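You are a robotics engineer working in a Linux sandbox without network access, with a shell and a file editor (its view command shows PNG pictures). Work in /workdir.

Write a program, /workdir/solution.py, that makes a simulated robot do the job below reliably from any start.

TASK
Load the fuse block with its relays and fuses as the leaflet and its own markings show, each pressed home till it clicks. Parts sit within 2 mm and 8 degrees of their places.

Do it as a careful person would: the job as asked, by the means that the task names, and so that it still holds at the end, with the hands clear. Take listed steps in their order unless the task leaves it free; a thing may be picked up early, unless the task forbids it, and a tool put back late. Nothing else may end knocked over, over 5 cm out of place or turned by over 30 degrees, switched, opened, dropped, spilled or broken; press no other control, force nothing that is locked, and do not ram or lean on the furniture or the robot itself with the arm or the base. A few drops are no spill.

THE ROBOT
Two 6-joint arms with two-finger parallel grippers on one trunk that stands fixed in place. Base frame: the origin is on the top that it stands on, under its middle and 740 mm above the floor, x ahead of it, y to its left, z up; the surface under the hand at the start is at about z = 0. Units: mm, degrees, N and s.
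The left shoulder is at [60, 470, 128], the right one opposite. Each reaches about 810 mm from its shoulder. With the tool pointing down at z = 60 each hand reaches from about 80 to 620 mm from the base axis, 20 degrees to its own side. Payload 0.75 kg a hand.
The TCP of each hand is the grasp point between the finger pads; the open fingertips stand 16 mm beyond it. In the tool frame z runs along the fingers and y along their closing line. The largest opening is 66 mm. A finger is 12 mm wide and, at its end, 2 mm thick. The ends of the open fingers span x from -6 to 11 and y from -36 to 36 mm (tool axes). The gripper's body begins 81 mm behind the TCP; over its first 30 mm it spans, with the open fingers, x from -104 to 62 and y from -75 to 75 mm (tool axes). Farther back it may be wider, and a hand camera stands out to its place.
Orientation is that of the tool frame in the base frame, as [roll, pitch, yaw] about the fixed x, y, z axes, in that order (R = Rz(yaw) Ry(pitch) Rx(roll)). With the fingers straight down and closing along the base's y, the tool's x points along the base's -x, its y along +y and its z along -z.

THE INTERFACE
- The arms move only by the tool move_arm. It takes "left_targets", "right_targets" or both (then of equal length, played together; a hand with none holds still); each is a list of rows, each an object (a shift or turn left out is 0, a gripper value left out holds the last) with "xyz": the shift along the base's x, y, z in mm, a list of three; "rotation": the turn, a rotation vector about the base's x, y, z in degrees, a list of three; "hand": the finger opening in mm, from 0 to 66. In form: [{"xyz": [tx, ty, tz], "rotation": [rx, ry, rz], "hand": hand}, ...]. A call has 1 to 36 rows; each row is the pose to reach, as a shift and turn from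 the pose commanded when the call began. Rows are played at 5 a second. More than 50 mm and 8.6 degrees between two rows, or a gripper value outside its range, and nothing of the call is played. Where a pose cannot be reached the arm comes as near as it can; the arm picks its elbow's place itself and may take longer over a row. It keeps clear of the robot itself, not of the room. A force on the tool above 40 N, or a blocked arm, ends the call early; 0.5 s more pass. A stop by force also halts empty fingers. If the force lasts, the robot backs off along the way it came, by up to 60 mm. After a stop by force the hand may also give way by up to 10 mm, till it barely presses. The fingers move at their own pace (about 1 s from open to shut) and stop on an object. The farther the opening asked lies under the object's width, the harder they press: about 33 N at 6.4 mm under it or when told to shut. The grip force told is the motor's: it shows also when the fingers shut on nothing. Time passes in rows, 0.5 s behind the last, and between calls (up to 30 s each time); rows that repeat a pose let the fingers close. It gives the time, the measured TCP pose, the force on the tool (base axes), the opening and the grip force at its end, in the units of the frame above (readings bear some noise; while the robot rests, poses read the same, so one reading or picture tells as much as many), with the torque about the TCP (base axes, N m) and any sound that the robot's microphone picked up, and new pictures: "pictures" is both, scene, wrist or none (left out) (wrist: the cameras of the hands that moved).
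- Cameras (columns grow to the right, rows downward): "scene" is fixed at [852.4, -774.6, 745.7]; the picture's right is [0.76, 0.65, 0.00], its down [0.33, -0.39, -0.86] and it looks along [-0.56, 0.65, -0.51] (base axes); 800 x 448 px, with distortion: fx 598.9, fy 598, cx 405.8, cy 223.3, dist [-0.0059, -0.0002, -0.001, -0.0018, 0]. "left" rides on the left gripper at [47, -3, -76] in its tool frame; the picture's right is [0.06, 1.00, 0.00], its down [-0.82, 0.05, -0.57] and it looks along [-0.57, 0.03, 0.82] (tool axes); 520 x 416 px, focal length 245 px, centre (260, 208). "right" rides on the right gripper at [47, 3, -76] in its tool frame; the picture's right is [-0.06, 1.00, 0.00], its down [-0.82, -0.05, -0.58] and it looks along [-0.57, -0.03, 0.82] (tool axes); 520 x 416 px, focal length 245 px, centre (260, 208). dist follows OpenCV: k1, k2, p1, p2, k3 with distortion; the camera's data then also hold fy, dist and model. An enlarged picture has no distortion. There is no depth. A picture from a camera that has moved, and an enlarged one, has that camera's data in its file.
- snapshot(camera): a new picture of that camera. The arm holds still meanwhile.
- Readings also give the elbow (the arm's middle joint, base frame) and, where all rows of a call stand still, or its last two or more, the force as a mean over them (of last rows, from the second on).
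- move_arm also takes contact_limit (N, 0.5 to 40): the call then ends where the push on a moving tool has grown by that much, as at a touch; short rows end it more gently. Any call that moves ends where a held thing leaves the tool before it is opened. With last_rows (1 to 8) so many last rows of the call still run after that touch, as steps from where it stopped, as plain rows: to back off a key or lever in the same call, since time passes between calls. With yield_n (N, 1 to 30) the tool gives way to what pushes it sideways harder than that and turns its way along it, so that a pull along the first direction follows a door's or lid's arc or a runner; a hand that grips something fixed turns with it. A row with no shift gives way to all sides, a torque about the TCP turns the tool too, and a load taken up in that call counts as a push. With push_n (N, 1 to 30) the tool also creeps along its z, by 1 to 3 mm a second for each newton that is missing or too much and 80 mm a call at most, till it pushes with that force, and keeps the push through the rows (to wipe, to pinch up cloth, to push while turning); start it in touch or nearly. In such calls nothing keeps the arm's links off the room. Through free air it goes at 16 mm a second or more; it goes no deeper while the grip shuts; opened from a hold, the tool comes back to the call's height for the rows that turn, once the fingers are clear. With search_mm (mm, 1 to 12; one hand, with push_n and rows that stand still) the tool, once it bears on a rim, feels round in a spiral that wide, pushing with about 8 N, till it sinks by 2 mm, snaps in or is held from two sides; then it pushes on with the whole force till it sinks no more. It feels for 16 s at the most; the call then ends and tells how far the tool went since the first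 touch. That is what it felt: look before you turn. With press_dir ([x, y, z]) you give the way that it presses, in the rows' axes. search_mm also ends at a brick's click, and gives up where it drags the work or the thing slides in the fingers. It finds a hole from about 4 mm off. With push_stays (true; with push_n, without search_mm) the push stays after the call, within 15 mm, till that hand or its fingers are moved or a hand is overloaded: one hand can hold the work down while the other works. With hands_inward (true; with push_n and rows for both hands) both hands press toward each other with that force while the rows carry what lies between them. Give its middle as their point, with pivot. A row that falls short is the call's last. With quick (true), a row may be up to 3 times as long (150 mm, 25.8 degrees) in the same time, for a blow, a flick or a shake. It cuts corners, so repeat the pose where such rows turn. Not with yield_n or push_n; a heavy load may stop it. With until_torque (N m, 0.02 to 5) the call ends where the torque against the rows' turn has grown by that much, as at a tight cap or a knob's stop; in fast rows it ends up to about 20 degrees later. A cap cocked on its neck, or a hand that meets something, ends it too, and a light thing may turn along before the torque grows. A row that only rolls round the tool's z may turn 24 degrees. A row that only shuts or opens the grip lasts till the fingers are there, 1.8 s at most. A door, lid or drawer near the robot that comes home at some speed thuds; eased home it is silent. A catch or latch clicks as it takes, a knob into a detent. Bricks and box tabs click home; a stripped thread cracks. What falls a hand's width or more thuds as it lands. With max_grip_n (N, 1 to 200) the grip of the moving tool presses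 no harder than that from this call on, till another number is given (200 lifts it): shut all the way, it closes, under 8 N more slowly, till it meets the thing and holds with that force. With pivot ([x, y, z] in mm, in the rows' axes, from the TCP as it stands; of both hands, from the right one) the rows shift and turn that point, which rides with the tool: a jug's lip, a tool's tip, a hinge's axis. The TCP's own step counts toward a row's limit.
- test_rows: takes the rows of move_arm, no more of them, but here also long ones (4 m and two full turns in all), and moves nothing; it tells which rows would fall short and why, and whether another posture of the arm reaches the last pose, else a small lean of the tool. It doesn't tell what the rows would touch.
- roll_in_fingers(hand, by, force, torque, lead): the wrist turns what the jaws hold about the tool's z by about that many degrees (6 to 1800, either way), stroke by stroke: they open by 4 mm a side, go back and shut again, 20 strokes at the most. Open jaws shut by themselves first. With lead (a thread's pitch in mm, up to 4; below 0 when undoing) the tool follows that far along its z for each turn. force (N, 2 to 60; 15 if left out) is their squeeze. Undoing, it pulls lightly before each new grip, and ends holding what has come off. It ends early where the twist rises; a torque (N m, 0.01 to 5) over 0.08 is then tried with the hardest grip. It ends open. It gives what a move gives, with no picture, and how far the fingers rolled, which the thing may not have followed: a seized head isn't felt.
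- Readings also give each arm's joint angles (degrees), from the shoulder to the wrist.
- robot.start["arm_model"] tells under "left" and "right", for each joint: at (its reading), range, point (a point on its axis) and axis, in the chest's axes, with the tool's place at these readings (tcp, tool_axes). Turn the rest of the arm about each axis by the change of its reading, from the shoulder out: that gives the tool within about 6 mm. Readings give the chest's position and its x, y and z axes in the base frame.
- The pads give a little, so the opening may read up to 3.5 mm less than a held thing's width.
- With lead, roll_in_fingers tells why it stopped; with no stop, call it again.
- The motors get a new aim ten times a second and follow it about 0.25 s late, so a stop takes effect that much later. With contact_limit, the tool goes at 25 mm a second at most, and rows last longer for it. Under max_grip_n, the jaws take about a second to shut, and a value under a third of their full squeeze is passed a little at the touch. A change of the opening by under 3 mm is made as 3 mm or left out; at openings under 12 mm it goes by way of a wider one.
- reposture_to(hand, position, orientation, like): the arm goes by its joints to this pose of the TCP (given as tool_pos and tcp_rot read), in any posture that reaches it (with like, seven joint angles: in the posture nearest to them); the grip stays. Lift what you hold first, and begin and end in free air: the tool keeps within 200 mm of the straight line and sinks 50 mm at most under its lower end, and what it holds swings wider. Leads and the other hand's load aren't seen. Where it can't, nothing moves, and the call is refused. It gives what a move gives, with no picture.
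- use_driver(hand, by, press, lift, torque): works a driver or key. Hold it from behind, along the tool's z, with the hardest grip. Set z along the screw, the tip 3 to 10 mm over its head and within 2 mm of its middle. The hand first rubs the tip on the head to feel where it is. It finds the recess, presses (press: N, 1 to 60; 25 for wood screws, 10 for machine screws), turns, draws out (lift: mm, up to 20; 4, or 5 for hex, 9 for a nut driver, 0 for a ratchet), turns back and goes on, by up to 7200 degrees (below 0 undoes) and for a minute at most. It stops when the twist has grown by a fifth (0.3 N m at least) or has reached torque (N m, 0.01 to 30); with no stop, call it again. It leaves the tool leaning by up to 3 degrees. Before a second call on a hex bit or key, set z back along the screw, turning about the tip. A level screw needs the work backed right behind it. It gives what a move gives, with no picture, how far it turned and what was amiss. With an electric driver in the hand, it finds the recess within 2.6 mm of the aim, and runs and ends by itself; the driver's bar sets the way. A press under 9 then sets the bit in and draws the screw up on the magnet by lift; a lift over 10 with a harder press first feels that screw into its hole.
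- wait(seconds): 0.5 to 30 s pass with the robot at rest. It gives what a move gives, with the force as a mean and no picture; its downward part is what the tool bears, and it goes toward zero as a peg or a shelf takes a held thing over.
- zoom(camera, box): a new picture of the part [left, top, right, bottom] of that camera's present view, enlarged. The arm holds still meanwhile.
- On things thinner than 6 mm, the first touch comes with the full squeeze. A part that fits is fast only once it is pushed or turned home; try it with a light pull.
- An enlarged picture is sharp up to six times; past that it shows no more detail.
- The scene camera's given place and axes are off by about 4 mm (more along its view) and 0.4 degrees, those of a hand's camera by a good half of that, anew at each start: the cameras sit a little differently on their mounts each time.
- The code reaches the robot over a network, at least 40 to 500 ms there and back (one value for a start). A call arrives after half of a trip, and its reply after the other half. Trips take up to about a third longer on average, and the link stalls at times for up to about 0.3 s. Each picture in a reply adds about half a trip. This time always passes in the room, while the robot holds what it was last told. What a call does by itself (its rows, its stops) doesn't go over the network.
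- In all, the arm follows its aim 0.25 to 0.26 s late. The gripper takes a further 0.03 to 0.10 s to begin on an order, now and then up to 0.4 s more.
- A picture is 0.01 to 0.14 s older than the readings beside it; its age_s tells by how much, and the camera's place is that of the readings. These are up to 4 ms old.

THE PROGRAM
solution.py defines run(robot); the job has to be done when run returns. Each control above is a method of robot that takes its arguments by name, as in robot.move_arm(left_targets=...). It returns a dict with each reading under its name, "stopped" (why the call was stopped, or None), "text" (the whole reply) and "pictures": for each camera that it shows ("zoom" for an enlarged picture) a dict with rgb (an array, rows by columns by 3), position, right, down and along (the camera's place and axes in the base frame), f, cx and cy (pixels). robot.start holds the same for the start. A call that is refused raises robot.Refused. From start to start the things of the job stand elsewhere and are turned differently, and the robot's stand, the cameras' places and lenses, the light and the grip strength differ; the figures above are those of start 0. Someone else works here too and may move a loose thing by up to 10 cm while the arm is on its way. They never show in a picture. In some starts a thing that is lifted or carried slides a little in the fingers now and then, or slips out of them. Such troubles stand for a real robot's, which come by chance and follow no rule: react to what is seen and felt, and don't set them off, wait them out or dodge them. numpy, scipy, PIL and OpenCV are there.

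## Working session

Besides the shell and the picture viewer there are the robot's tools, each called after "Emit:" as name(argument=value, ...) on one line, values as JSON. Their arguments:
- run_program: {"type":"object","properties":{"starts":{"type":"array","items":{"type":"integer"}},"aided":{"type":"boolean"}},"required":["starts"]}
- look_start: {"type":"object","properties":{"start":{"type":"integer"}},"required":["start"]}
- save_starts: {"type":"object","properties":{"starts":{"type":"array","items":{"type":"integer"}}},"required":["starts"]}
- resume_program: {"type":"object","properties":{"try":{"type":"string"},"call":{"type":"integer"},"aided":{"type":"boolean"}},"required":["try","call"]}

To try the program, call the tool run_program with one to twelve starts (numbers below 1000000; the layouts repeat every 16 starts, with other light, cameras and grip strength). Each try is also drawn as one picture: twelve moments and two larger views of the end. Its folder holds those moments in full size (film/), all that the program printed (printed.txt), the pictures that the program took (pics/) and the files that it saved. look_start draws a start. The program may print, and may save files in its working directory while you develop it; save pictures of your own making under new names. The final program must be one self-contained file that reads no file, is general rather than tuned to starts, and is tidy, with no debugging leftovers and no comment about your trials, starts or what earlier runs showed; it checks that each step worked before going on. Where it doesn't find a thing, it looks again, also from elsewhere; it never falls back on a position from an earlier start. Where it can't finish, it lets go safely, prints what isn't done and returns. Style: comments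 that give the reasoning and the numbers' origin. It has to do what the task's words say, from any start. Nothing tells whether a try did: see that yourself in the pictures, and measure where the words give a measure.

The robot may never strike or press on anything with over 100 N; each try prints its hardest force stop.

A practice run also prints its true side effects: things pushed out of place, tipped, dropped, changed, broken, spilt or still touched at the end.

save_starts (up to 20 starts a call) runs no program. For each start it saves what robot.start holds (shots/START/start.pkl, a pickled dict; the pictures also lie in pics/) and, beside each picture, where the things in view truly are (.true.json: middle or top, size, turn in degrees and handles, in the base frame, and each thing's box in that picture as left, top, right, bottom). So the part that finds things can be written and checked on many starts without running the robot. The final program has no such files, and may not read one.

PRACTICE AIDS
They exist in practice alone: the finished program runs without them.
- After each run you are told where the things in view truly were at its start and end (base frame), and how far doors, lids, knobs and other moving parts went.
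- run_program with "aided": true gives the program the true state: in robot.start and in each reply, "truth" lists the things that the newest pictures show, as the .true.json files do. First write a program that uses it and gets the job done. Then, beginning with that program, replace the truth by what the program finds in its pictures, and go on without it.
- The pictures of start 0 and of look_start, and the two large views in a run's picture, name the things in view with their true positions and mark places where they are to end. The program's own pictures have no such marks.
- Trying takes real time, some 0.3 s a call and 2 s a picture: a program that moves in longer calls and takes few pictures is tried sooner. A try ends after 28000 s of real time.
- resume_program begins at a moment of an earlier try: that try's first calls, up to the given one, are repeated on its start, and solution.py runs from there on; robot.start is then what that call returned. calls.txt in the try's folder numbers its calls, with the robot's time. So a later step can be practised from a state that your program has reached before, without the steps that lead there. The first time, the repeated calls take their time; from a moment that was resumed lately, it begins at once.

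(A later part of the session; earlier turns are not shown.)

```bash
cd /workdir && cat build.py && cat src/f_job.py
```

```text
import sys,glob,re
src=''.join(open(f).read() for f in sorted(glob.glob('src/[a-y]_*.py')))
if 'final' in sys.argv:
    src=''.join(l for l in src.splitlines(True) if not l.rstrip().endswith('#D'))
else: src+=open('src/z_debug.py').read()
for extra in sys.argv[1:]:
    if extra.endswith('.py'): src+=open(extra).read()
compile(src,'solution.py','exec'); open('solution.py','w').write(src); print(len(src.splitlines()),'lines')


# ----------------------------------------------------------------------- the job

class Job(Scout):
    """Handles the parts, one at a time."""

    def __init__(self, robot):
        super().__init__(robot)
        self.hold = None  # the held part's pose in the tool's frame, where it is known
        self.jammed = set()  # the sockets whose parts have to come out again

    def plan(self, socket, source):
        for transfer in self.bench.routes(socket, source):
            self.use(transfer.arm)
            if not any(self.arm.meets_robot(T @ transfer.grip) for T in (source, transfer.goal) if T is not None):
                return transfer
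        raise Trouble('no arm can take it where it lies')

    def pick(self, part, source, transfer):
        """Takes the part up, after checking in close pictures that the fingers are round it."""
        arm, grip, opening, goal = transfer
        self.bench.failed.append((arm, source @ grip))  # until it has worked
        # A lying part may be only 9 mm high, so there the fingertips go on down till they touch.
        bottom, leeway = (0, .25) if standing(source) else (-3, 1.3)
        self.travel(shift(0, 0, 60) @ source @ grip, hand=opening)
        arm.move(shift(0, 0, 35) @ source @ grip, step=15)
        for attempt in range(8):
            if facing(inv(arm.camera()) @ source) > .15:
                seen = self.measure(part, source, 12 if attempt == 0 else 5, 1 if level(source) else 5)
                if seen is None and attempt == 0:
                    raise Trouble('it is not where it was seen')
                source = source if seen is None else settled(seen)
            miss = (arm.tool() - source @ grip)[:3, 3]
            log('  grip miss', miss)  #D
            if abs(miss).max() < 1.8 + leeway * attempt and abs(miss @ arm.tool()[:3, 1]) < 1.5 + .2 * attempt:
                break
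            # The fingertips pass the top only when they are well in line.
            height = bottom if np.hypot(*miss[:2]) < (2.5 if miss[2] > 12 else 5) and miss[2] < 28 else 24
            arm.move(shift(0, 0, height) @ source @ grip, step=6, contact_limit=20)
            if arm.halted and (arm.tool() - source @ grip)[2, 3] > 4:
                raise Trouble('something is in the way of the fingers')
        else:
            if goal is not None:
                raise Trouble('the fingers could not be brought round it')
        self.hold = None if goal is None else inv(arm.tool()) @ source
        arm.fingers(0)
        if not (self.gripped(part.kind) if goal is not None and standing(goal) else arm.holds()):
            arm.fingers(opening)
            raise Trouble('the fingers did not close on it')
        self.bench.failed.pop()
        arm.move(shift(0, 0, 20) @ arm.tool(), step=8)

    def gripped(self, kind):
        return abs(self.arm.gap + 1 - abs(self.hold[1, :2]) @ kind.size[:2]) < 3  # the pads give by about 1 mm

    def measure_held(self, part):
        """Brings the hold up to date, and tells whether it could.  The pads leave a part
        free only to slide between them and to turn about their closing line."""
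        arm = self.arm
        if not self.gripped(part.kind):
            self.hold = None
            raise Trouble('it slipped in the fingers')
        view = arm.look(apply(arm.tool(), self.hold[:3, 3]), 24)
        square = aligned(self.hold, 1)
        closing = abs(square[1, :3]) > .5
        spread = np.r_[np.where(closing, 3, 6), np.where(closing, 8, .4)]
        for swings, drops, reach in (((0,), (0,), 5), (range(-48, 49, 6), (0, 12), 12)):
            guesses = [inv(arm.mount) @ shift(0, 0, 8) @ turn('y', swing) @ shift(0, 0, -8) @ square @ shift(0, 0, -drop)
                       for swing in swings for drop in drops]
            matches = match_face(view, [T for T in guesses if facing(T) > .05], part, reach, reach / 2)
            seen, share = read_face(view, matches, part, spread)
            if share > .85:
                break
        d = to_twist(inv(self.hold) @ arm.mount @ seen)  #D
        log('  held', round(share, 2), d[:3], np.degrees(d[3:]), 'SLID' * bool(abs(d[[0, 2]]).max() > 2 or abs(d[4]) > .05))  #D
        keep(kind='held', part=name(part), view=view, hold=self.hold, new=arm.mount @ seen, mount=arm.mount, share=share)  #D
        if share > GOOD_FACE:
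            self.hold = arm.mount @ seen
        return share > GOOD_FACE

    def check_hold(self, part):
        """As measure_held, which may fail only where the camera grazes the part's top."""
        if not self.measure_held(part) and facing(inv(self.arm.mount) @ self.hold) > .3:
            self.hold = None
            raise Trouble('its top no longer shows between the fingers')

    def tips(self, kind, goal):
        """Where the held part's lower end is, from where it is to be."""
        end = (0, 0, -kind.size[2])
        return apply(self.arm.tool() @ self.hold, end) - apply(goal, end)

    def align(self, part, entry, by_deck):
        """Brings the part's lower end 4 mm over the opening, whose chamfer catches 1 mm to each side."""
        for attempt in range(8):
            if by_deck:
                self.see_block()
            self.check_hold(part)
            if self.bench.room(entry @ inv(self.hold), BODY, 5) < 8:  # it has yet to sink so far
                raise Trouble('it slid so far that the hand has no room')
            miss = self.tips(part.kind, entry)
            log('  hover', miss, np.degrees(to_twist(self.arm.tool() @ self.hold)[3:]))  #D
            if np.hypot(*miss[:2]) < .8 + .15 * attempt and miss[2] < 7:
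                return
            height = 4 if miss[2] < 25 and np.hypot(*miss[:2]) < 5 else 18
            self.arm.move(shift(0, 0, height) @ entry @ inv(self.hold), step=8)
        if np.linalg.norm(self.tips(part.kind, entry) - (0, 0, 4)) > 4:
            raise Trouble('it could not be brought over the opening')

    def release(self, opening):
        """The aim stays put while the fingers open: 5 N are enough to draw a fuse out again."""
        self.arm.fingers(opening)
        self.arm.move(shift(0, 0, 22) @ self.arm.tool(), step=8)

    # ---- into the socket

    def insert(self, socket):
        """Starts the held part in its socket and pushes."""
        arm, part, kind = self.arm, socket.part, socket.part.kind
        entry = at_height(seat(socket), kind.mouth + kind.size[2])
        self.travel(entry @ inv(self.hold))
        self.robot.clicked = False
        for _ in range(4):
            self.align(part, entry, by_deck=True)
            arm.push_down(kind.push, search_mm=3)
            if self.robot.clicked or self.press_held(part, entry):
                return
            arm.move(shift(0, 0, 6 - self.tips(kind, entry)[2]) @ arm.tool(), step=8)
        raise Trouble('its blades did not find the slots')

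    def press_held(self, part, entry):
        """Presses the held part home if its blades are in the slots, and tells whether they are.
        The push has slid them 1.5 mm to the slots' far end, and a part that leans by 4 degrees does
        not click.  So they are eased back to the middle, and the hand presses from straight over them."""
        arm, depth = self.arm, self.tips(part.kind, entry)[2]
        arm.move(shift(0, 0, depth + 2) @ entry @ inv(self.hold), step=3)
        for _ in range(3):
            self.see_block()
            self.measure_held(part)
            tips = self.tips(part.kind, entry)
            log('  no click, tips', depth, tips, np.degrees(to_twist(self.arm.tool() @ self.hold)[3:]))  #D
            if tips[2] > -1.5 or np.hypot(*tips[:2]) > 3:
                return False
            arm.press(shift(*tips[:2], min(tips[2], depth)) @ entry @ inv(self.hold))
            if self.robot.clicked:
                break
        return True

    def press_top(self, socket):
        """Presses a started part home with the shut fingertips, which cannot jam it sideways."""
        arm = self.arm
        R = arm.tool()[:3, :3]
        top = seat(socket) @ pose(R) @ shift(np.clip(23 * R[2, 0], -4, 4), 0, -TIP)  # their lower edge near its middle
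        arm.move(shift(0, 0, 30) @ top)
        arm.fingers(0)
        for height in (14, 9):
            arm.move(shift(0, 0, height) @ top, step=8)
            self.see_block()
        arm.move(top, step=3)
        arm.press(top)
        arm.move(shift(0, 0, 22) @ arm.tool(), step=8)
        arm.fingers(socket.part.kind.size[1] + 15)

    def make_sure(self, socket):
        """From just above a part in its socket: presses it until it has clicked and is seen to be down."""
        for presses_left in (2, 1, 0):
            self.see_block()
            seen = self.measure(socket.part, shift(0, 0, 2) @ seat(socket), 8, slant=2)
            if seen is None or not in_socket(socket, seen):
                raise Trouble('it does not stand in its socket')
            proud = (seen - seat(socket))[2, 3]
            log('  result', name(socket.part), 'clicked', self.robot.clicked, 'proud', proud)  #D
            # Before the click it stands 3 mm proud, and the camera tells that within 1.3 mm.
            if proud < 2.3 and self.robot.clicked:
                return
            if presses_left:
                self.robot.clicked = False
                self.press_top(socket)
        self.jammed.add(socket)
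        raise Trouble('it would not click home')

    # ---- anywhere else, to take it afresh

    def stand(self, part, pocket):
        """Stands the held part in an empty pocket; gives its pose there."""
        arm, kind = self.arm, part.kind
        # From just over the other parts, the pocket is brought 30 degrees up the picture, past the held part.
        over = at_height(pocket, CUBE.stored + 8 + kind.size[2]) @ inv(self.hold)
        camera, mouth = over @ arm.mount, np.r_[pocket[:2, 3], TRAY_TOP]
        ray, way = (camera @ turn('x', 30))[:3, 2], mouth - camera[:3, 3]
        aside = shift(*(way - ray * way[2] / ray[2])) @ over
        self.travel(aside)
        arm.move(aside, step=15)
        view = arm.look(mouth, 44)
        keep(kind='pocket', part=name(part), view=view, camera=arm.camera(), pocket=pocket)  #D
        entry = at_height(find_pocket(view, inv(arm.camera()), kind, pocket), TRAY_TOP + kind.size[2])
        arm.move(at_height(entry @ inv(self.hold), over[2, 3]), step=15)
        self.align(part, entry, by_deck=False)
        for _ in range(2):  # the blades go in first, then the body
            arm.push_down(9, search_mm=5)
            tips = self.tips(kind, entry)
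            log('  stood', tips)  #D
            if tips[2] < kind.stored - entry[2, 3] + 2:
                break
        if tips[2] > (kind.stored - entry[2, 3]) / 2 or np.hypot(*tips[:2]) > 12:
            self.bench.forget(pocket)
            raise Trouble('it did not go into the pocket')
        placed = arm.tool() @ self.hold
        self.release(arm.gap + 10)
        return at_height(aligned(placed, 2), kind.stored)

    def lay_down(self, T):
        """Lowers the held part from 12 mm over the tool pose T till it touches, and lets it go."""
        self.travel(T)
        self.arm.move(shift(0, 0, 12) @ T, step=10)
        self.arm.push_down(3, rows=10)
        self.release(min(self.arm.gap + 16, 66))

    def tumble(self):
        """Lays down a part whose lettering is hidden, with the hand far over, so that it falls on a side."""
        arm = self.arm
        for spot in self.bench.bare_spots(arm.shoulder(), 380):  # there the arm can look from all sides
            for yaw in (0, 45, -45, 90, -90):
                T = shift(*spot[:2], 26) @ turn('z', yaw) @ arm.down(50)
                if self.bench.allows(arm, T) and not arm.meets_robot(T):
                    return self.lay_down(T)
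        raise Trouble('there is no room to lay it down')

    def put_down(self, socket, goal):
        """Frees the hand: at the goal, or without one in a pocket or on the bench."""
        arm, part = self.arm, socket.part
        if goal is None and self.hold is not None:
            goal = next((P for P in self.bench.empty_pockets(part.kind)
                         if lean(P @ inv(self.hold)) < 56 and self.bench.allows(arm, P @ inv(self.hold))), None)
        if goal is None:
            self.tumble()
        elif standing(goal):
            self.bench.loose[socket] = self.stand(part, goal)
        else:
            self.lay_down(goal @ inv(self.hold))
            self.bench.loose[socket] = goal

    # ---- all of it

    def advance(self, socket, source):
        """Takes the part one move toward its seat.  Most need only one."""
        part, self.robot.clicked = socket.part, False
        transfer = self.plan(socket, source)
        log('==', name(part), transfer.arm.side, 'lean', lean(source @ transfer.grip), 'goal', None if transfer.goal is None else to_twist(transfer.goal))  #D
        if in_socket(socket, source) and socket not in self.jammed:
            self.travel(source @ transfer.grip, hand=transfer.opening)
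            self.arm.move(shift(0, 0, 22) @ source @ transfer.grip, step=10)
        else:
            self.pick(part, source, transfer)
            self.jammed.discard(socket)
            if transfer.goal is None or not in_socket(socket, transfer.goal):
                return self.put_down(socket, transfer.goal)
            self.insert(socket)
            self.release(part.kind.size[1] + 15)
        self.make_sure(socket)
        self.bench.done.add(socket)

    def attempt(self, socket, step, *arguments):
        """Takes a step, and tells whether it worked out."""
        try:
            step(socket, *arguments)
            return True
        except (Trouble, self.robot.Refused) as trouble:
            print(f'{name(socket.part)}: {trouble}')
            log('TROUBLE', trouble); self.robot.snapshot(camera='scene'); self.arm.look()  #D
            return False

    def load(self, sockets):
        """Loads these sockets.  After each move the hand is empty, and a part that got away is looked for
        at once, so that the hands can keep clear of it.  A lying part takes up to three moves."""
        bench, patience = self.bench, dict.fromkeys(sockets, 9)
        while waiting := [s for s in sockets if s not in bench.done and patience[s] > 0]:
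            socket, hint = bench.next_of(waiting, self.arm), None
            if socket in bench.loose:
                patience[socket] -= 1 if self.attempt(socket, self.advance, bench.loose.pop(socket)) else 2
                for _ in range(3):
                    if self.arm.holds():
                        self.attempt(socket, self.put_down, None)
                if self.arm.holds():
                    raise Trouble('the hand could not be freed')
                hint = self.arm.tool()[:3, 3]
            if socket not in bench.done and socket not in bench.loose and not self.attempt(socket, self.search, hint):
                patience[socket] = 0

    def run(self):
        for arm in (*self.arms, None):  # out of the scene camera's view
            self.use(arm)
        block = self.find_block()
        keep(kind='block', block=block)  #D
        for arm in self.arms:
            arm.block = block
        for arm in sorted(self.arms, key=lambda arm: -arm.shoulder()[0]):
            self.calibrate(arm)
        for tray in TRAYS[::-1]:
            self.survey(tray)
        for kind in STEPS:
            self.load([s for s in SOCKETS if s.part.kind == kind])
        self.load(SOCKETS)  # with the trays empty, a part that fell among others may lie free


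def run(robot):
    robot = Recorder(robot)  #D
    job = Job(Listening(robot))
    try:
        job.run()
    except (Trouble, robot.Refused) as trouble:
        print(trouble)
    finally:  #D
        robot.save()  #D
    job.use(None)
    for socket in SOCKETS:
        if socket not in job.bench.done:
            print(f'Not done: the {name(socket.part)} is not home in its socket.')
    robot.save()  #D
```

```bash
cd /workdir && cat src/a_model.py src/b_vision.py
```

```text
"""Load the fuse block: cube relays, micro relays, maxi fuses, cartridge fuses.

The arms read their pose several millimetres and degrees wrong, so all that
matters is measured in the hand's own camera: the block by the lettering on its
deck, a part by the lettering on its top.

Lengths are in mm.  Poses are 4x4 matrices in the block's frame: the origin is
on the bench under the block's middle, u runs along the lettering, v up the
lettering and z up.  A part's frame lies in the middle of its top face.
"""
from collections import namedtuple
from functools import lru_cache

import cv2
import numpy as np
from scipy.linalg import block_diag
from scipy.spatial.transform import Rotation as Rot

# ------------------------------------------------------------------ the product
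# The sizes in this section were measured on the block and its parts.

# size: along u, v and z, blades included.  body: its height without them.  stored, seated:
# the height of the top in a tray and when home.  mouth: the height of the socket's opening.
# push: the newtons with which it is started there; a relay's long blades jam under more.
Kind = namedtuple('Kind', 'name size body stored seated mouth push')
CUBE = Kind('cube relay', (28, 28, 37), 26, 40.2, 73.3, 46, 11)
MICRO = Kind('micro relay', (23, 15.5, 37), 26, 40.2, 73.3, 46, 11)
MAXI = Kind('maxi fuse', (29, 9, 33), 21, 36.1, 69.3, 46, 20)
CARTRIDGE = Kind('cartridge fuse', (14, 12, 27), 27, 37.1, 61.3, 42, 20)
STEPS = (CUBE, MICRO, MAXI, CARTRIDGE)  # the leaflet's steps 2 to 5

# ink: 1 for light lettering, -1 for dark.  scale: the lettering's size along u
# and v against the same word on the deck.  lift: how far up v it is centred.
Part = namedtuple('Part', 'kind text colour ink scale lift')
PARTS = (
    Part(CUBE, 'FAN', 'black', 1, (1.061, 1.070), 3.5),
    Part(CUBE, 'PUMP', 'grey', -1, (.829, .815), 3.5),
    Part(CUBE, 'MAIN', 'blue', 1, (.831, .837), 3.5),
    Part(CUBE, 'START', 'brown', 1, (.825, .835), 3.5),
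    Part(MICRO, 'HORN', 'white', -1, (.666, .649), .3),
    Part(MICRO, 'FOG', 'green', 1, (.792, .786), .3),
    Part(MICRO, 'WIPE', 'black', 1, (.665, .667), .3),
    Part(MAXI, '20', 'yellow', -1, (.826, .825), 0),
    Part(MAXI, '40', 'orange', -1, (.827, .821), 0),
    Part(MAXI, '50', 'red', 1, (.838, .831), 0),
    Part(MAXI, '60', 'blue', 1, (.840, .819), 0),
    Part(CARTRIDGE, '20', 'blue', 1, (.972, .967), 0),
    Part(CARTRIDGE, '30', 'pink', -1, (.961, .960), 0),
    Part(CARTRIDGE, '40', 'green', 1, (.973, .967), 0),
    Part(CARTRIDGE, '50', 'red', 1, (.973, .964), 0),
    Part(CARTRIDGE, '60', 'yellow', -1, (.978, .955), 0),
)
COLOURS = {  # as the hands' cameras see them
    'black': (37, 35, 32), 'grey': (88, 82, 78), 'white': (144, 128, 112), 'brown': (72, 47, 33),
    'red': (129, 34, 27), 'orange': (159, 72, 23), 'yellow': (150, 113, 17), 'green': (44, 89, 45),
    'blue': (41, 65, 115), 'pink': (156, 80, 95),
}

# Each socket takes the part that bears the word printed beside it on the deck.
Socket = namedtuple('Socket', 'part u v label_v')
DECK = 34.0
SOCKETS = tuple(
    Socket(next(p for p in PARTS if (p.kind, p.text) == (kind, text)), first + pitch * i, v, label_v)
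    for kind, words, first, pitch, v, label_v in (
        (CUBE, 'FAN PUMP MAIN START', -93, 62, 50, 27.1),
        (MICRO, 'HORN FOG WIPE', -96, 48, -1, -17.65),
        (MAXI, '50 40', 50, 48, -1, -14.4),
        (MAXI, '60 20', 50, 48, -49, -62.4),
        (CARTRIDGE, '30 40 20 50 60 30', -104, 24, -49, -63.87))
    for i, text in enumerate(words.split()))
LABELS = tuple((s.part.text, s.u, s.label_v) for s in SOCKETS)

TRAYS, TRAY_TOP = ((-250, -5), (250, -5)), 18.5  # bolted down off the block's two ends
FIXTURES = (  # boxes that the hands keep out of: u, v, half length, half width, top
    (0, 0, 157, 88, 7), (0, 0, 128, 78, DECK), (105, 95, 55, 20, 26),  # the block's plate, body and cable
    *((s.u, s.v, s.part.kind.size[0] / 2 + 3, s.part.kind.size[1] / 2 + 3, s.part.kind.mouth) for s in SOCKETS),
    *((u, v, 52, 100, TRAY_TOP) for u, v in TRAYS),
)
LEAFLET = 122  # it stands behind the block and its cable, from this v on, and leans back by 1 in 2

# The typeface as strokes (points x,y; capitals are 20 high, strokes 4 wide).
GLYPHS = {
    'A': '1.5,1.5 9,19 16.5,1.5; 5,6.5 13,6.5',
    'E': '14,18 2.5,18 2,2 15,2; 2,10 13.5,10',
    'F': '2,1.5 2,18 12.5,18; 2,9 12.5,9',
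    'G': '16.5,15.5 13,18 8,18 3.5,16 2,10.5 3.5,4 7.5,1.5 13,2 17.5,3.5 17.5,9 12,9',
    'H': '2.5,1.5 2.5,18; 14.5,1.5 14.5,18; 1.5,10 15.5,10',
    'I': '2,1.5 2,18',
    'M': '1.5,1.5 3,18.5 10,2 17,18.5 18.5,1.5',
    'N': '2,1.5 2.5,18.5 15,1 15,18',
    'O': '8.5,18 4,16 2,10 4,3.5 9.5,1.5 16,3.5 18,10 16,16 11,18 8.5,18',
    'P': '2,1.5 2,18 10.5,18 14,16 14,11.5 11,9 1.5,8.5',
    'R': '2,1.5 2,18 11,18 14.5,16 15,12 11.5,9 2,9; 10,9 15,1.5',
    'S': '14.5,16 11,18 6,18 3,16 3.5,11.5 15,8 15.5,4 13,1.5 6,0.5 2,3.5',
    'T': '2,18 15,18; 8.5,18 8.5,1.5',
    'U': '2,18 2,5 4.5,2.5 9,1.5 13,2.5 15,5.5 15,18',
    'W': '2.5,18 7.5,1 13.5,18.5 19.5,1 24.5,18',
    '0': '5,18 3,16 2,8.5 3.5,3 7,1.5 10.5,3 12,9 11,16 9,18 5,18',
    '2': '2.5,16 5.5,18 9.5,18 11.5,15.5 11,12 3,4.5 1.5,2 12.5,2',
    '3': '2,16 6,18.5 11,17 11.5,13 6.5,10 12,7.5 11.5,2.5 5,1.5 1.5,4.5',
    '4': '11.5,1.5 11,18.5 1.5,6 14.5,5.5',
    '5': '11,18 3,18 2.5,10 8.5,11.5 12.5,9 11.5,3 6,1.5 2,4',
    '6': '11,17 6.5,18.5 3.5,16.5 2,10 3.5,3 8,1.5 12,3.5 12,9.5 8.5,11.5 2.5,10',
}
# A word on the deck: its height, and where each letter begins, from its middle.
WORDS = {
    'FAN': (7.40, (-9.99, -4.27, 3.62)),
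    'PUMP': (6.58, (-12.92, -6.77, .01, 7.79)),
    'MAIN': (7.43, (-12.94, -4.35, 3.51, 6.33)),
    'START': (5.70, (-13.34, -7.97, -3.20, 2.91, 8.42)),
    'HORN': (6.72, (-13.15, -6.77, .75, 7.26)),
    'FOG': (7.50, (-10.67, -4.70, 3.45)),
    'WIPE': (7.54, (-13.71, -2.89, -.06, 6.87)),
    '40': (7.48, (-6.02, .15)),
    **{text: (7.48, (-5.62, .15)) for text in ('20', '30', '50', '60')},
}


class Trouble(Exception):
    """A step did not work out; the text says which."""


def name(part):
    return f'{part.colour} {part.kind.name} {part.text}'


# ------------------------------------------------------------------------ poses

def pose(rotation=np.eye(3), position=(0, 0, 0)):
    T = np.eye(4)
    T[:3, :3], T[:3, 3] = rotation, position
    return T


def shift(*position):
    return pose(position=position)


def turn(axis, degrees):
    return pose(Rot.from_euler(axis, degrees, degrees=True).as_matrix())


def inv(T):
    return pose(T[:3, :3].T, -T[:3, :3].T @ T[:3, 3])


def apply(T, points):
    return np.asarray(points, float) @ T[:3, :3].T + T[:3, 3]


def from_twist(x):
    """The pose for a shift x[:3] and a rotation vector x[3:] (radians)."""
    return pose(cv2.Rodrigues(np.array(x[3:], float))[0], x[:3])


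def to_twist(T):
    return np.r_[T[:3, 3], Rot.from_matrix(T[:3, :3]).as_rotvec()]


def difference(B, A):
    """The shift and the rotation vector that lead from A to B."""
    return np.r_[B[:3, 3] - A[:3, 3], to_twist(B @ inv(A))[3:]]


def between(A, B, mm, degrees):
    """Poses on the straight way from A to B, at most so far apart; B is the last."""
    way, spin = difference(B, A).reshape(2, 3)
    n = int(max(np.linalg.norm(way) / mm, np.degrees(np.linalg.norm(spin)) / degrees)) + 1
    return [pose(cv2.Rodrigues(spin * i / n)[0] @ A[:3, :3], A[:3, 3] + way * i / n) for i in range(1, n + 1)]


def angle(A, B):
    """The turn from one pose to the other, in degrees."""
    return np.degrees(np.arccos(np.clip((np.trace(A[:3, :3].T @ B[:3, :3]) - 1) / 2, -1, 1)))


def apart(a, b):
    """The level distance between points."""
    return np.linalg.norm(np.asarray(a)[..., :2] - np.asarray(b)[..., :2], axis=-1)


def at_height(T, z):
    return shift(0, 0, z - T[2, 3]) @ T


def aligned(T, row):
    """T, turned the least so that one of its axes lies along the frame's axis of that number."""
    nearest = np.argmax(abs(T[row, :3]))
    spin = Rot.align_vectors([np.eye(3)[row] * np.sign(T[row, nearest])], [T[:3, nearest]])[0]
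    return pose(spin.as_matrix() @ T[:3, :3], T[:3, 3])


def level(T):
    return angle(T, aligned(T, 2)) < 7


def settled(T):
    """A part's measured pose, made level unless it clearly leans."""
    return aligned(T, 2) if level(T) else T


def standing(T):
    return T[2, 2] > .9


def seat(socket):
    return shift(socket.u, socket.v, socket.part.kind.seated)


def in_socket(socket, T):
    """Whether a part with this pose has been started in the socket, the right way round."""
    kind, miss = socket.part.kind, (T - seat(socket))[:3, 3]
    return np.hypot(*miss[:2]) < 4 and angle(T, seat(socket)) < 15 and T[2, 3] < kind.mouth + kind.size[2]


def corners(kind, T):
    u, v = np.array(kind.size[:2]) / 2
    return apply(T, [(a, b, c) for a in (-u, u) for b in (-v, v) for c in (0, -kind.body)])


ON_ITS_SIDES = (turn('x', 90), turn('x', -90), turn('y', 90), turn('y', -90))


# ----------------------------------------------------------------------- seeing

class View:
    """A picture.  T, where methods take it, leads from a thing's frame to the camera's."""

    def __init__(self, picture):
        self.rgb = picture['rgb']
        self.grey = cv2.cvtColor(self.rgb, cv2.COLOR_RGB2GRAY).astype('f4')
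        self.f, self.centre = picture['f'], np.array([picture['cx'], picture['cy']])
        axes = np.array([picture['right'], picture['down'], picture['along']]).T
        self.given = pose(Rot.from_matrix(axes).as_matrix(), picture['position'])

    def project(self, T, points):
        X = apply(T, points)
        return X[..., :2] / np.maximum(X[..., 2:], 1) * self.f + self.centre

    def shows(self, T, points):
        q = self.project(T, points)
        return ((q > 1) & (q < np.array(self.grey.shape[::-1]) - 2)).all(-1) & (apply(T, points)[..., 2] > 10)

    def plan(self, T, centre, half, k, image=None):
        """The level plane round centre as seen from straight above, k pixels to the mm."""
        q = self.project(T, plane(centre, half, k)).astype('f4')
        return cv2.remap(self.grey if image is None else image, q[..., 0], q[..., 1], cv2.INTER_LINEAR)

    def box(self, T, point, radius):
        """The zoom box that holds a ball round the point, enlarged six times at most."""
        size = np.array(self.grey.shape[::-1], float)
        half = size * np.clip(radius * self.f / max(apply(T, point)[2], 1) / size[1], 1 / 12, .5)
        middle = np.clip(self.project(T, point), half, size - half)
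        return [int(round(x)) for x in (*(middle - half), *(middle + half))]


def plane(centre, half, k):
    u, v = np.meshgrid(*[np.arange(-round(h * k), round(h * k) + 1) / k for h in half])
    return np.dstack([u, v, 0 * u]) + centre


def blur(image, pixels):
    return cv2.GaussianBlur(image, (0, 0), pixels)


def lettering(labels, centre, half, k, scale=(1, 1)):
    """Draws words (text, u, v) on the grid of plane(): 1 on the ink, 0 beside it."""
    size, fine = [2 * round(h * k) + 1 for h in half], 5
    image = np.zeros((size[1] * fine, size[0] * fine), 'u1')
    for text, u, v in labels:
        height, starts = WORDS[text]
        width = max(1, round(height / 5 * scale[1] * k * fine) - 1)
        for letter, start in zip(text, starts):
            for stroke in GLYPHS[letter].split(';'):
                P = np.array([p.split(',') for p in stroke.split()], float) * height / 20
                P = (P + [start, -height / 2]) * scale + [u - centre[0], v - centre[1]]
                P = (P * k + np.array(size) / 2) * fine - .5
                cv2.polylines(image, [np.round(P * 16).astype('i4')], False, 255, width, cv2.LINE_AA, 4)
    return cv2.resize(image.astype('f4') / 255, size, interpolation=cv2.INTER_AREA)


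def best_match(image, pattern):
    """The highest correlation, and its place in pixels from the image's middle."""
    R = cv2.matchTemplate(image, pattern, cv2.TM_CCOEFF_NORMED)
    _, score, _, (x, y) = cv2.minMaxLoc(R)
    if x in (0, R.shape[1] - 1) or y in (0, R.shape[0] - 1):
        return 0., np.zeros(2)
    sides = np.array([[R[y, x - 1], R[y - 1, x]], [R[y, x + 1], R[y + 1, x]]])
    between = .5 * (sides[0] - sides[1]) / np.minimum(sides.sum(0) - 2 * score, -1e-9)
    return score, np.array([x, y]) + between - (np.array(R.shape[::-1]) - 1) / 2


def light_strokes(view, T, centre, half, k):
    """A plan of what is white and narrower than 6 mm, as the deck's lettering is."""
    plan = view.plan(T, centre, half, 2 * k, view.rgb.min(2).astype('f4'))
    plan = cv2.morphologyEx(plan, cv2.MORPH_TOPHAT, np.ones((round(6 * k) * 2 + 1,) * 2))
    plan = np.minimum(plan, np.percentile(plan, 99.5))
    return blur(plan, 2.)[::2, ::2] + np.random.default_rng(0).normal(0, .5, plane(centre, half, k).shape[:2]).astype('f4')


DECK_MIDDLE, DECK_HALF = np.array([0, -18, DECK]), np.array([116, 52])  # the span of its lettering


def search_block(view, middle, reach):
    """Poses in the base frame at which the deck's lettering may lie, the likeliest first."""
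    k = .5
    plan = light_strokes(view, inv(view.given), (*middle, DECK), (reach + 130,) * 2, k)
    pattern = blur(lettering(LABELS, DECK_MIDDLE, DECK_HALF, k), 1.)
    found = []
    for yaw in range(0, 360, 2):
        warp = cv2.getRotationMatrix2D(((plan.shape[0] - 1) / 2,) * 2, yaw, 1)
        score, at = best_match(cv2.warpAffine(plan, warp, plan.shape), pattern)
        found.append((score, yaw, shift(*middle, 0) @ turn('z', yaw) @ shift(*(at / k - DECK_MIDDLE[:2]), 0)))
    tops = [f for i, f in enumerate(found) if f[0] >= max(found[(i + j) % len(found)][0] for j in range(-5, 6))]
    return [f[2] for f in sorted(tops, key=lambda f: -f[0])[:3]]


def rough_deck(view, T):
    """Slides all the lettering at once into place: an uncalibrated arm is up to 25 mm and 6 degrees off."""
    k, best = 1., (0, T)
    pattern = blur(lettering(LABELS, DECK_MIDDLE, DECK_HALF, k), 1.)
    eye = inv(T)[:3, 3]
    for rise in range(-16, 17, 8):
        for yaw in range(-6, 7, 2):
            trial = T @ shift(*eye) @ turn('z', yaw) @ shift(*(-eye + [0, 0, rise]))
            score, at = best_match(light_strokes(view, trial, DECK_MIDDLE, DECK_HALF + 36, k), pattern)
            if score > best[0]:
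                best = (score, trial @ shift(*at / k, 0))
    return best[1]


@lru_cache(None)
def deck_marks(letters, k):
    """Every run of so many letters on the deck: its middle, half size and pattern."""
    marks = []
    for label in LABELS:
        text, u, v = label
        height, starts = WORDS[text]
        edges = (*starts, -starts[0])
        for a, b in zip(edges, edges[letters:]):
            if b - a > 4:  # a lone I could slide along itself
                centre = np.array([u + (a + b) / 2, v, DECK])
                half = np.round(np.array([(b - a) / 2 + .5, height / 2 + 1]) * k) / k
                marks.append((centre, half, blur(lettering([label], centre, half, k), .3 * k)))
    return marks


def fit_points(view, T, points, pixels, noise, prior, spread):
    """Least squares for T.  What the points leave open stays as the prior has it,
    whose spread is that of the camera's own shift and turn."""
    for _ in range(6):
        X = apply(T, points)
        z = X[:, 2:]
        miss = (pixels - view.project(T, points)) * z / view.f
        D = np.stack([np.c_[z / z, 0 * z, -X[:, :1] / z], np.c_[0 * z, z / z, -X[:, 1:2] / z]], 1) @ T[:3, :3]
        J = np.concatenate([D, np.cross(points[:, None], D)], 2)
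        weight = 1 / np.hypot(noise, np.linalg.norm(miss, axis=1) / 2)  # stray matches count less
        R = T[:3, :3]
        to_camera = np.block([[R, np.cross(np.eye(3), T[:3, 3]) @ R], [0 * R, R]])
        A = np.vstack([(J * weight[:, None, None]).reshape(-1, 6), to_camera / spread[:, None]])
        b = np.r_[(miss * weight[:, None]).ravel(), -to_twist(T @ inv(prior)) / spread]
        T = T @ from_twist(np.linalg.lstsq(A, b, rcond=None)[0])
    return T, np.linalg.norm(miss, axis=1)


def fit_deck(view, T, off_mm, off_degrees):
    """Refines T on the deck's letters.  Gives T and how many letters agree with it."""
    prior, spread, k = T, np.array([off_mm] * 3 + [np.radians(off_degrees)] * 3), 4
    # Pairs of letters are told apart from 7 mm off; single ones still show when fingers hide the rest.
    for letters, reach, least in ((2, 7, .72), (2, 3, .72), (1, 1.5, .85), (1, 1, .85)):
        points, pixels = [], []
        for centre, half, pattern in deck_marks(letters, k):
            if view.shows(T, centre + [[-half[0], -half[1], 0], [half[0], half[1], 0]]).all():
                score, at = best_match(view.plan(T, centre, half + reach, k), pattern)
                if score > least:
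                    points.append(centre)
                    pixels.append(view.project(T, centre + [*at / k, 0]))
        if not points:
            return prior, 0
        T, miss = fit_points(view, T, np.array(points), np.array(pixels), reach / 10, prior, spread)
    return T, int((miss < .25).sum())


@lru_cache(None)
def face(part, k):
    """The lettering on a part's top: its middle, half size and pattern."""
    height, starts = WORDS[part.text]
    centre = np.array([0, part.lift, 0])
    half = np.round((np.array([-starts[0], height / 2]) * part.scale + .8) * k) / k
    return centre, half, lettering([(part.text, 0, part.lift)], centre, half, k, part.scale)


def inked(view, T, part, centre, half, k):
    """A plan of a part's top that keeps only strokes.  The fingers' shadows cross the lettering,
    and taken for ink they would put the blades 4 mm off."""
    plan = blur(view.plan(T, centre, np.add(half, 2), k), .1 * k)
    two_strokes = WORDS[part.text][0] * part.scale[1] * .4
    disc = cv2.getStructuringElement(cv2.MORPH_ELLIPSE, (round(two_strokes * k) | 1,) * 2)
    if part.ink > 0:
        ink = (plan - cv2.morphologyEx(plan, cv2.MORPH_OPEN, disc)) / 100
    else:
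        ink = 1 - plan / (cv2.morphologyEx(plan, cv2.MORPH_CLOSE, disc) + 2)
    return ink[2 * k:-2 * k, 2 * k:-2 * k]


def spot_parts(view, T, middle, half):
    """The parts that stand in a tray round middle, as (score, part, pose).  The colour
    counts as well, since a 50 matches the pattern of a 60 nearly as well as its own."""
    k, found = 3, []
    for part in PARTS:
        centre, size, pattern = face(part, k)
        level = np.array([*middle, part.kind.stored])
        R = cv2.matchTemplate(view.plan(T, level, half, k), part.ink * blur(pattern, .3 * k), cv2.TM_CCOEFF_NORMED)
        places = plane(level - centre, half - size, k)
        for y, x in np.argwhere((R > .7) & (R == cv2.dilate(R, np.ones((8 * k, 8 * k))))):
            colour = np.median(view.plan(T, places[y, x], np.array(part.kind.size[:2]) / 2 - 1, k, view.rgb), (0, 1))
            found.append((R[y, x] + .1 * likeness(colour, part), part, shift(*places[y, x])))
    return found


def facing(T):
    """The cosine of the angle under which the camera sees a part's top."""
    return inv(T)[2, 3] / np.linalg.norm(T[:3, 3])


def match_face(view, guesses, part, reach, depth):
    """Slides the part's lettering round each guess at its T, by reach along the top and by depth
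    across it.  Gives (score, T), the best first."""
    k, found = 3, []
    centre, half, ink = face(part, k)
    for T in guesses:
        # The lettering matches while its size is right within 2 percent.
        steps = int(depth / max(.04 * np.linalg.norm(T[:3, 3]) * facing(T), .7)) + 1
        for across in np.linspace(-depth, depth, 2 * steps + 1):
            trial = T @ shift(0, 0, across)
            score, at = best_match(inked(view, trial, part, centre, half + reach, k), blur(ink, .4 * k))
            found.append((score, trial @ shift(*at / k, 0)))
    return sorted(found, key=lambda f: -f[0])


def fit_face(view, T, part, spread):
    """Refines a part's T on the lettering of its top.  spread is how far T may be off, in the
    part's axes.  Gives T and the share of the picture's contrast that the lettering explains."""
    k, prior, spread = 6, T, np.r_[spread[:3], np.radians(spread[3:])]
    centre, half, ink = face(part, k)
    X = plane(centre, half, k).reshape(-1, 3)
    for soft in (.7, .7, .5, .5, .4, .4) + (.25,) * 8:
        pattern = blur(ink, soft * k)
        image = blur(inked(view, T, part, centre, half, k), (soft - .08) * k)
        # Brightness and contrast are fitted 2.5 mm at a time.
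        mean, level = blur(pattern, 2.5 * k), blur(image, 2.5 * k)
        gain = (blur(pattern * image, 2.5 * k) - mean * level) / (blur(pattern ** 2, 2.5 * k) - mean ** 2 + 1e-4)
        gain = np.maximum(gain, .02)
        miss = (level + gain * (pattern - mean) - image).ravel()
        slope = np.stack([(g * gain).ravel() for g in np.gradient(pattern, 1 / k)[::-1]], 1)
        ray = X - inv(T)[:3, 3]
        slope = np.c_[slope, -(slope * ray[:, :2]).sum(1) / ray[:, 2]]
        J = np.c_[slope, np.cross(X, slope)]
        noise = 25 * miss.var() + 1e-7  # about 25 neighbouring samples err alike
        T = T @ from_twist(np.linalg.solve(J.T @ J / noise + np.diag(spread ** -2.),
                                           J.T @ miss / noise - to_twist(inv(prior) @ T) / spread ** 2))
    return T, 1 - miss.var() / ((image - level).var() + 1e-7)


def read_face(view, matches, part, spread):
    """The part's T and share, from the best of the matches."""
    best = (np.eye(4), 0)
    for score, T in matches[:4]:
        if score > .4 and best[1] < .85:
            best = max(best, fit_face(view, T, part, spread), key=lambda fit: fit[1])
    return best


def likeness(rgb, part):
    """How well each pixel has the part's colour, from 0 to 1.  Light and cameras shift a colour
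    by 0.05 between red and blue, but by only 0.015 in green; shade halves its brightness."""
    r, g, b = np.moveaxis(np.log(rgb + 15.) - np.log(np.add(COLOURS[part.colour], 15.)), -1, 0)
    vivid = np.ptp(np.log(np.add(COLOURS[part.colour], 15.)))  # gloss and shade dull the vivid ones
    d = ((r - b) / (.2 + .2 * vivid)) ** 2 + ((g - (r + b) / 2) / (.05 + .1 * vivid)) ** 2 + ((r + g + b) / 1.4) ** 2
    return np.exp(-d / 2).astype('f4')


def spot_colour(view, T, part, middle):
    """Patches of the part's colour and size in an unenlarged picture, as (score, point)."""
    k, half, size = .7, (260, 320), min(part.kind.size[:2]) / 2 + 3
    points = plane(middle, half, k)
    x, y = np.moveaxis((view.project(T, points) - view.centre) / view.f, -1, 0)
    beside_fingers = (y < -.24) | (abs(x) < .33 + .33 * y)
    clear = cv2.erode((view.shows(T, points) & beside_fingers).astype('u1'), np.ones((9, 9)))
    like = likeness(blur(view.plan(T, middle, half, k, view.rgb), 1), part)
    ring = np.max([np.roll(blur(like, .4 * size * k), (round(a * k), round(b * k)), (0, 1))
                   for a, b in 28 * np.array([(1, 0), (-1, 0), (0, 1), (0, -1), (.7, .7), (.7, -.7), (-.7, .7), (-.7, -.7)])], 0)
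    R = (blur(like, .6 * size * k) - .5 * ring - .5 * blur(like, 25 * k)) * clear
    return [(float(R[i, j]), points[i, j]) for i, j in np.argwhere((R > .1) & (R == cv2.dilate(R, np.ones((25, 25)))))]


def find_pocket(view, T, kind, pocket):
    """Where an empty pocket lies that is expected at that pose: a dark hole in the light tray."""
    k, half = 3, np.array(kind.size[:2]) / 2 + 1.5
    pattern = (abs(plane((0, 0, 0), half + 4, k)[..., :2]) > half).any(2).astype('f4')
    plan = view.plan(T @ at_height(pocket, TRAY_TOP), (0, 0, 0), half + 22, k)
    score, at = best_match(np.maximum(plan, .75 * np.percentile(plan, 70)), blur(pattern, .5 * k))
    log('  pocket', score, at / k)  #D
    return pocket @ shift(*at / k, 0) if score > .5 else pocket
```

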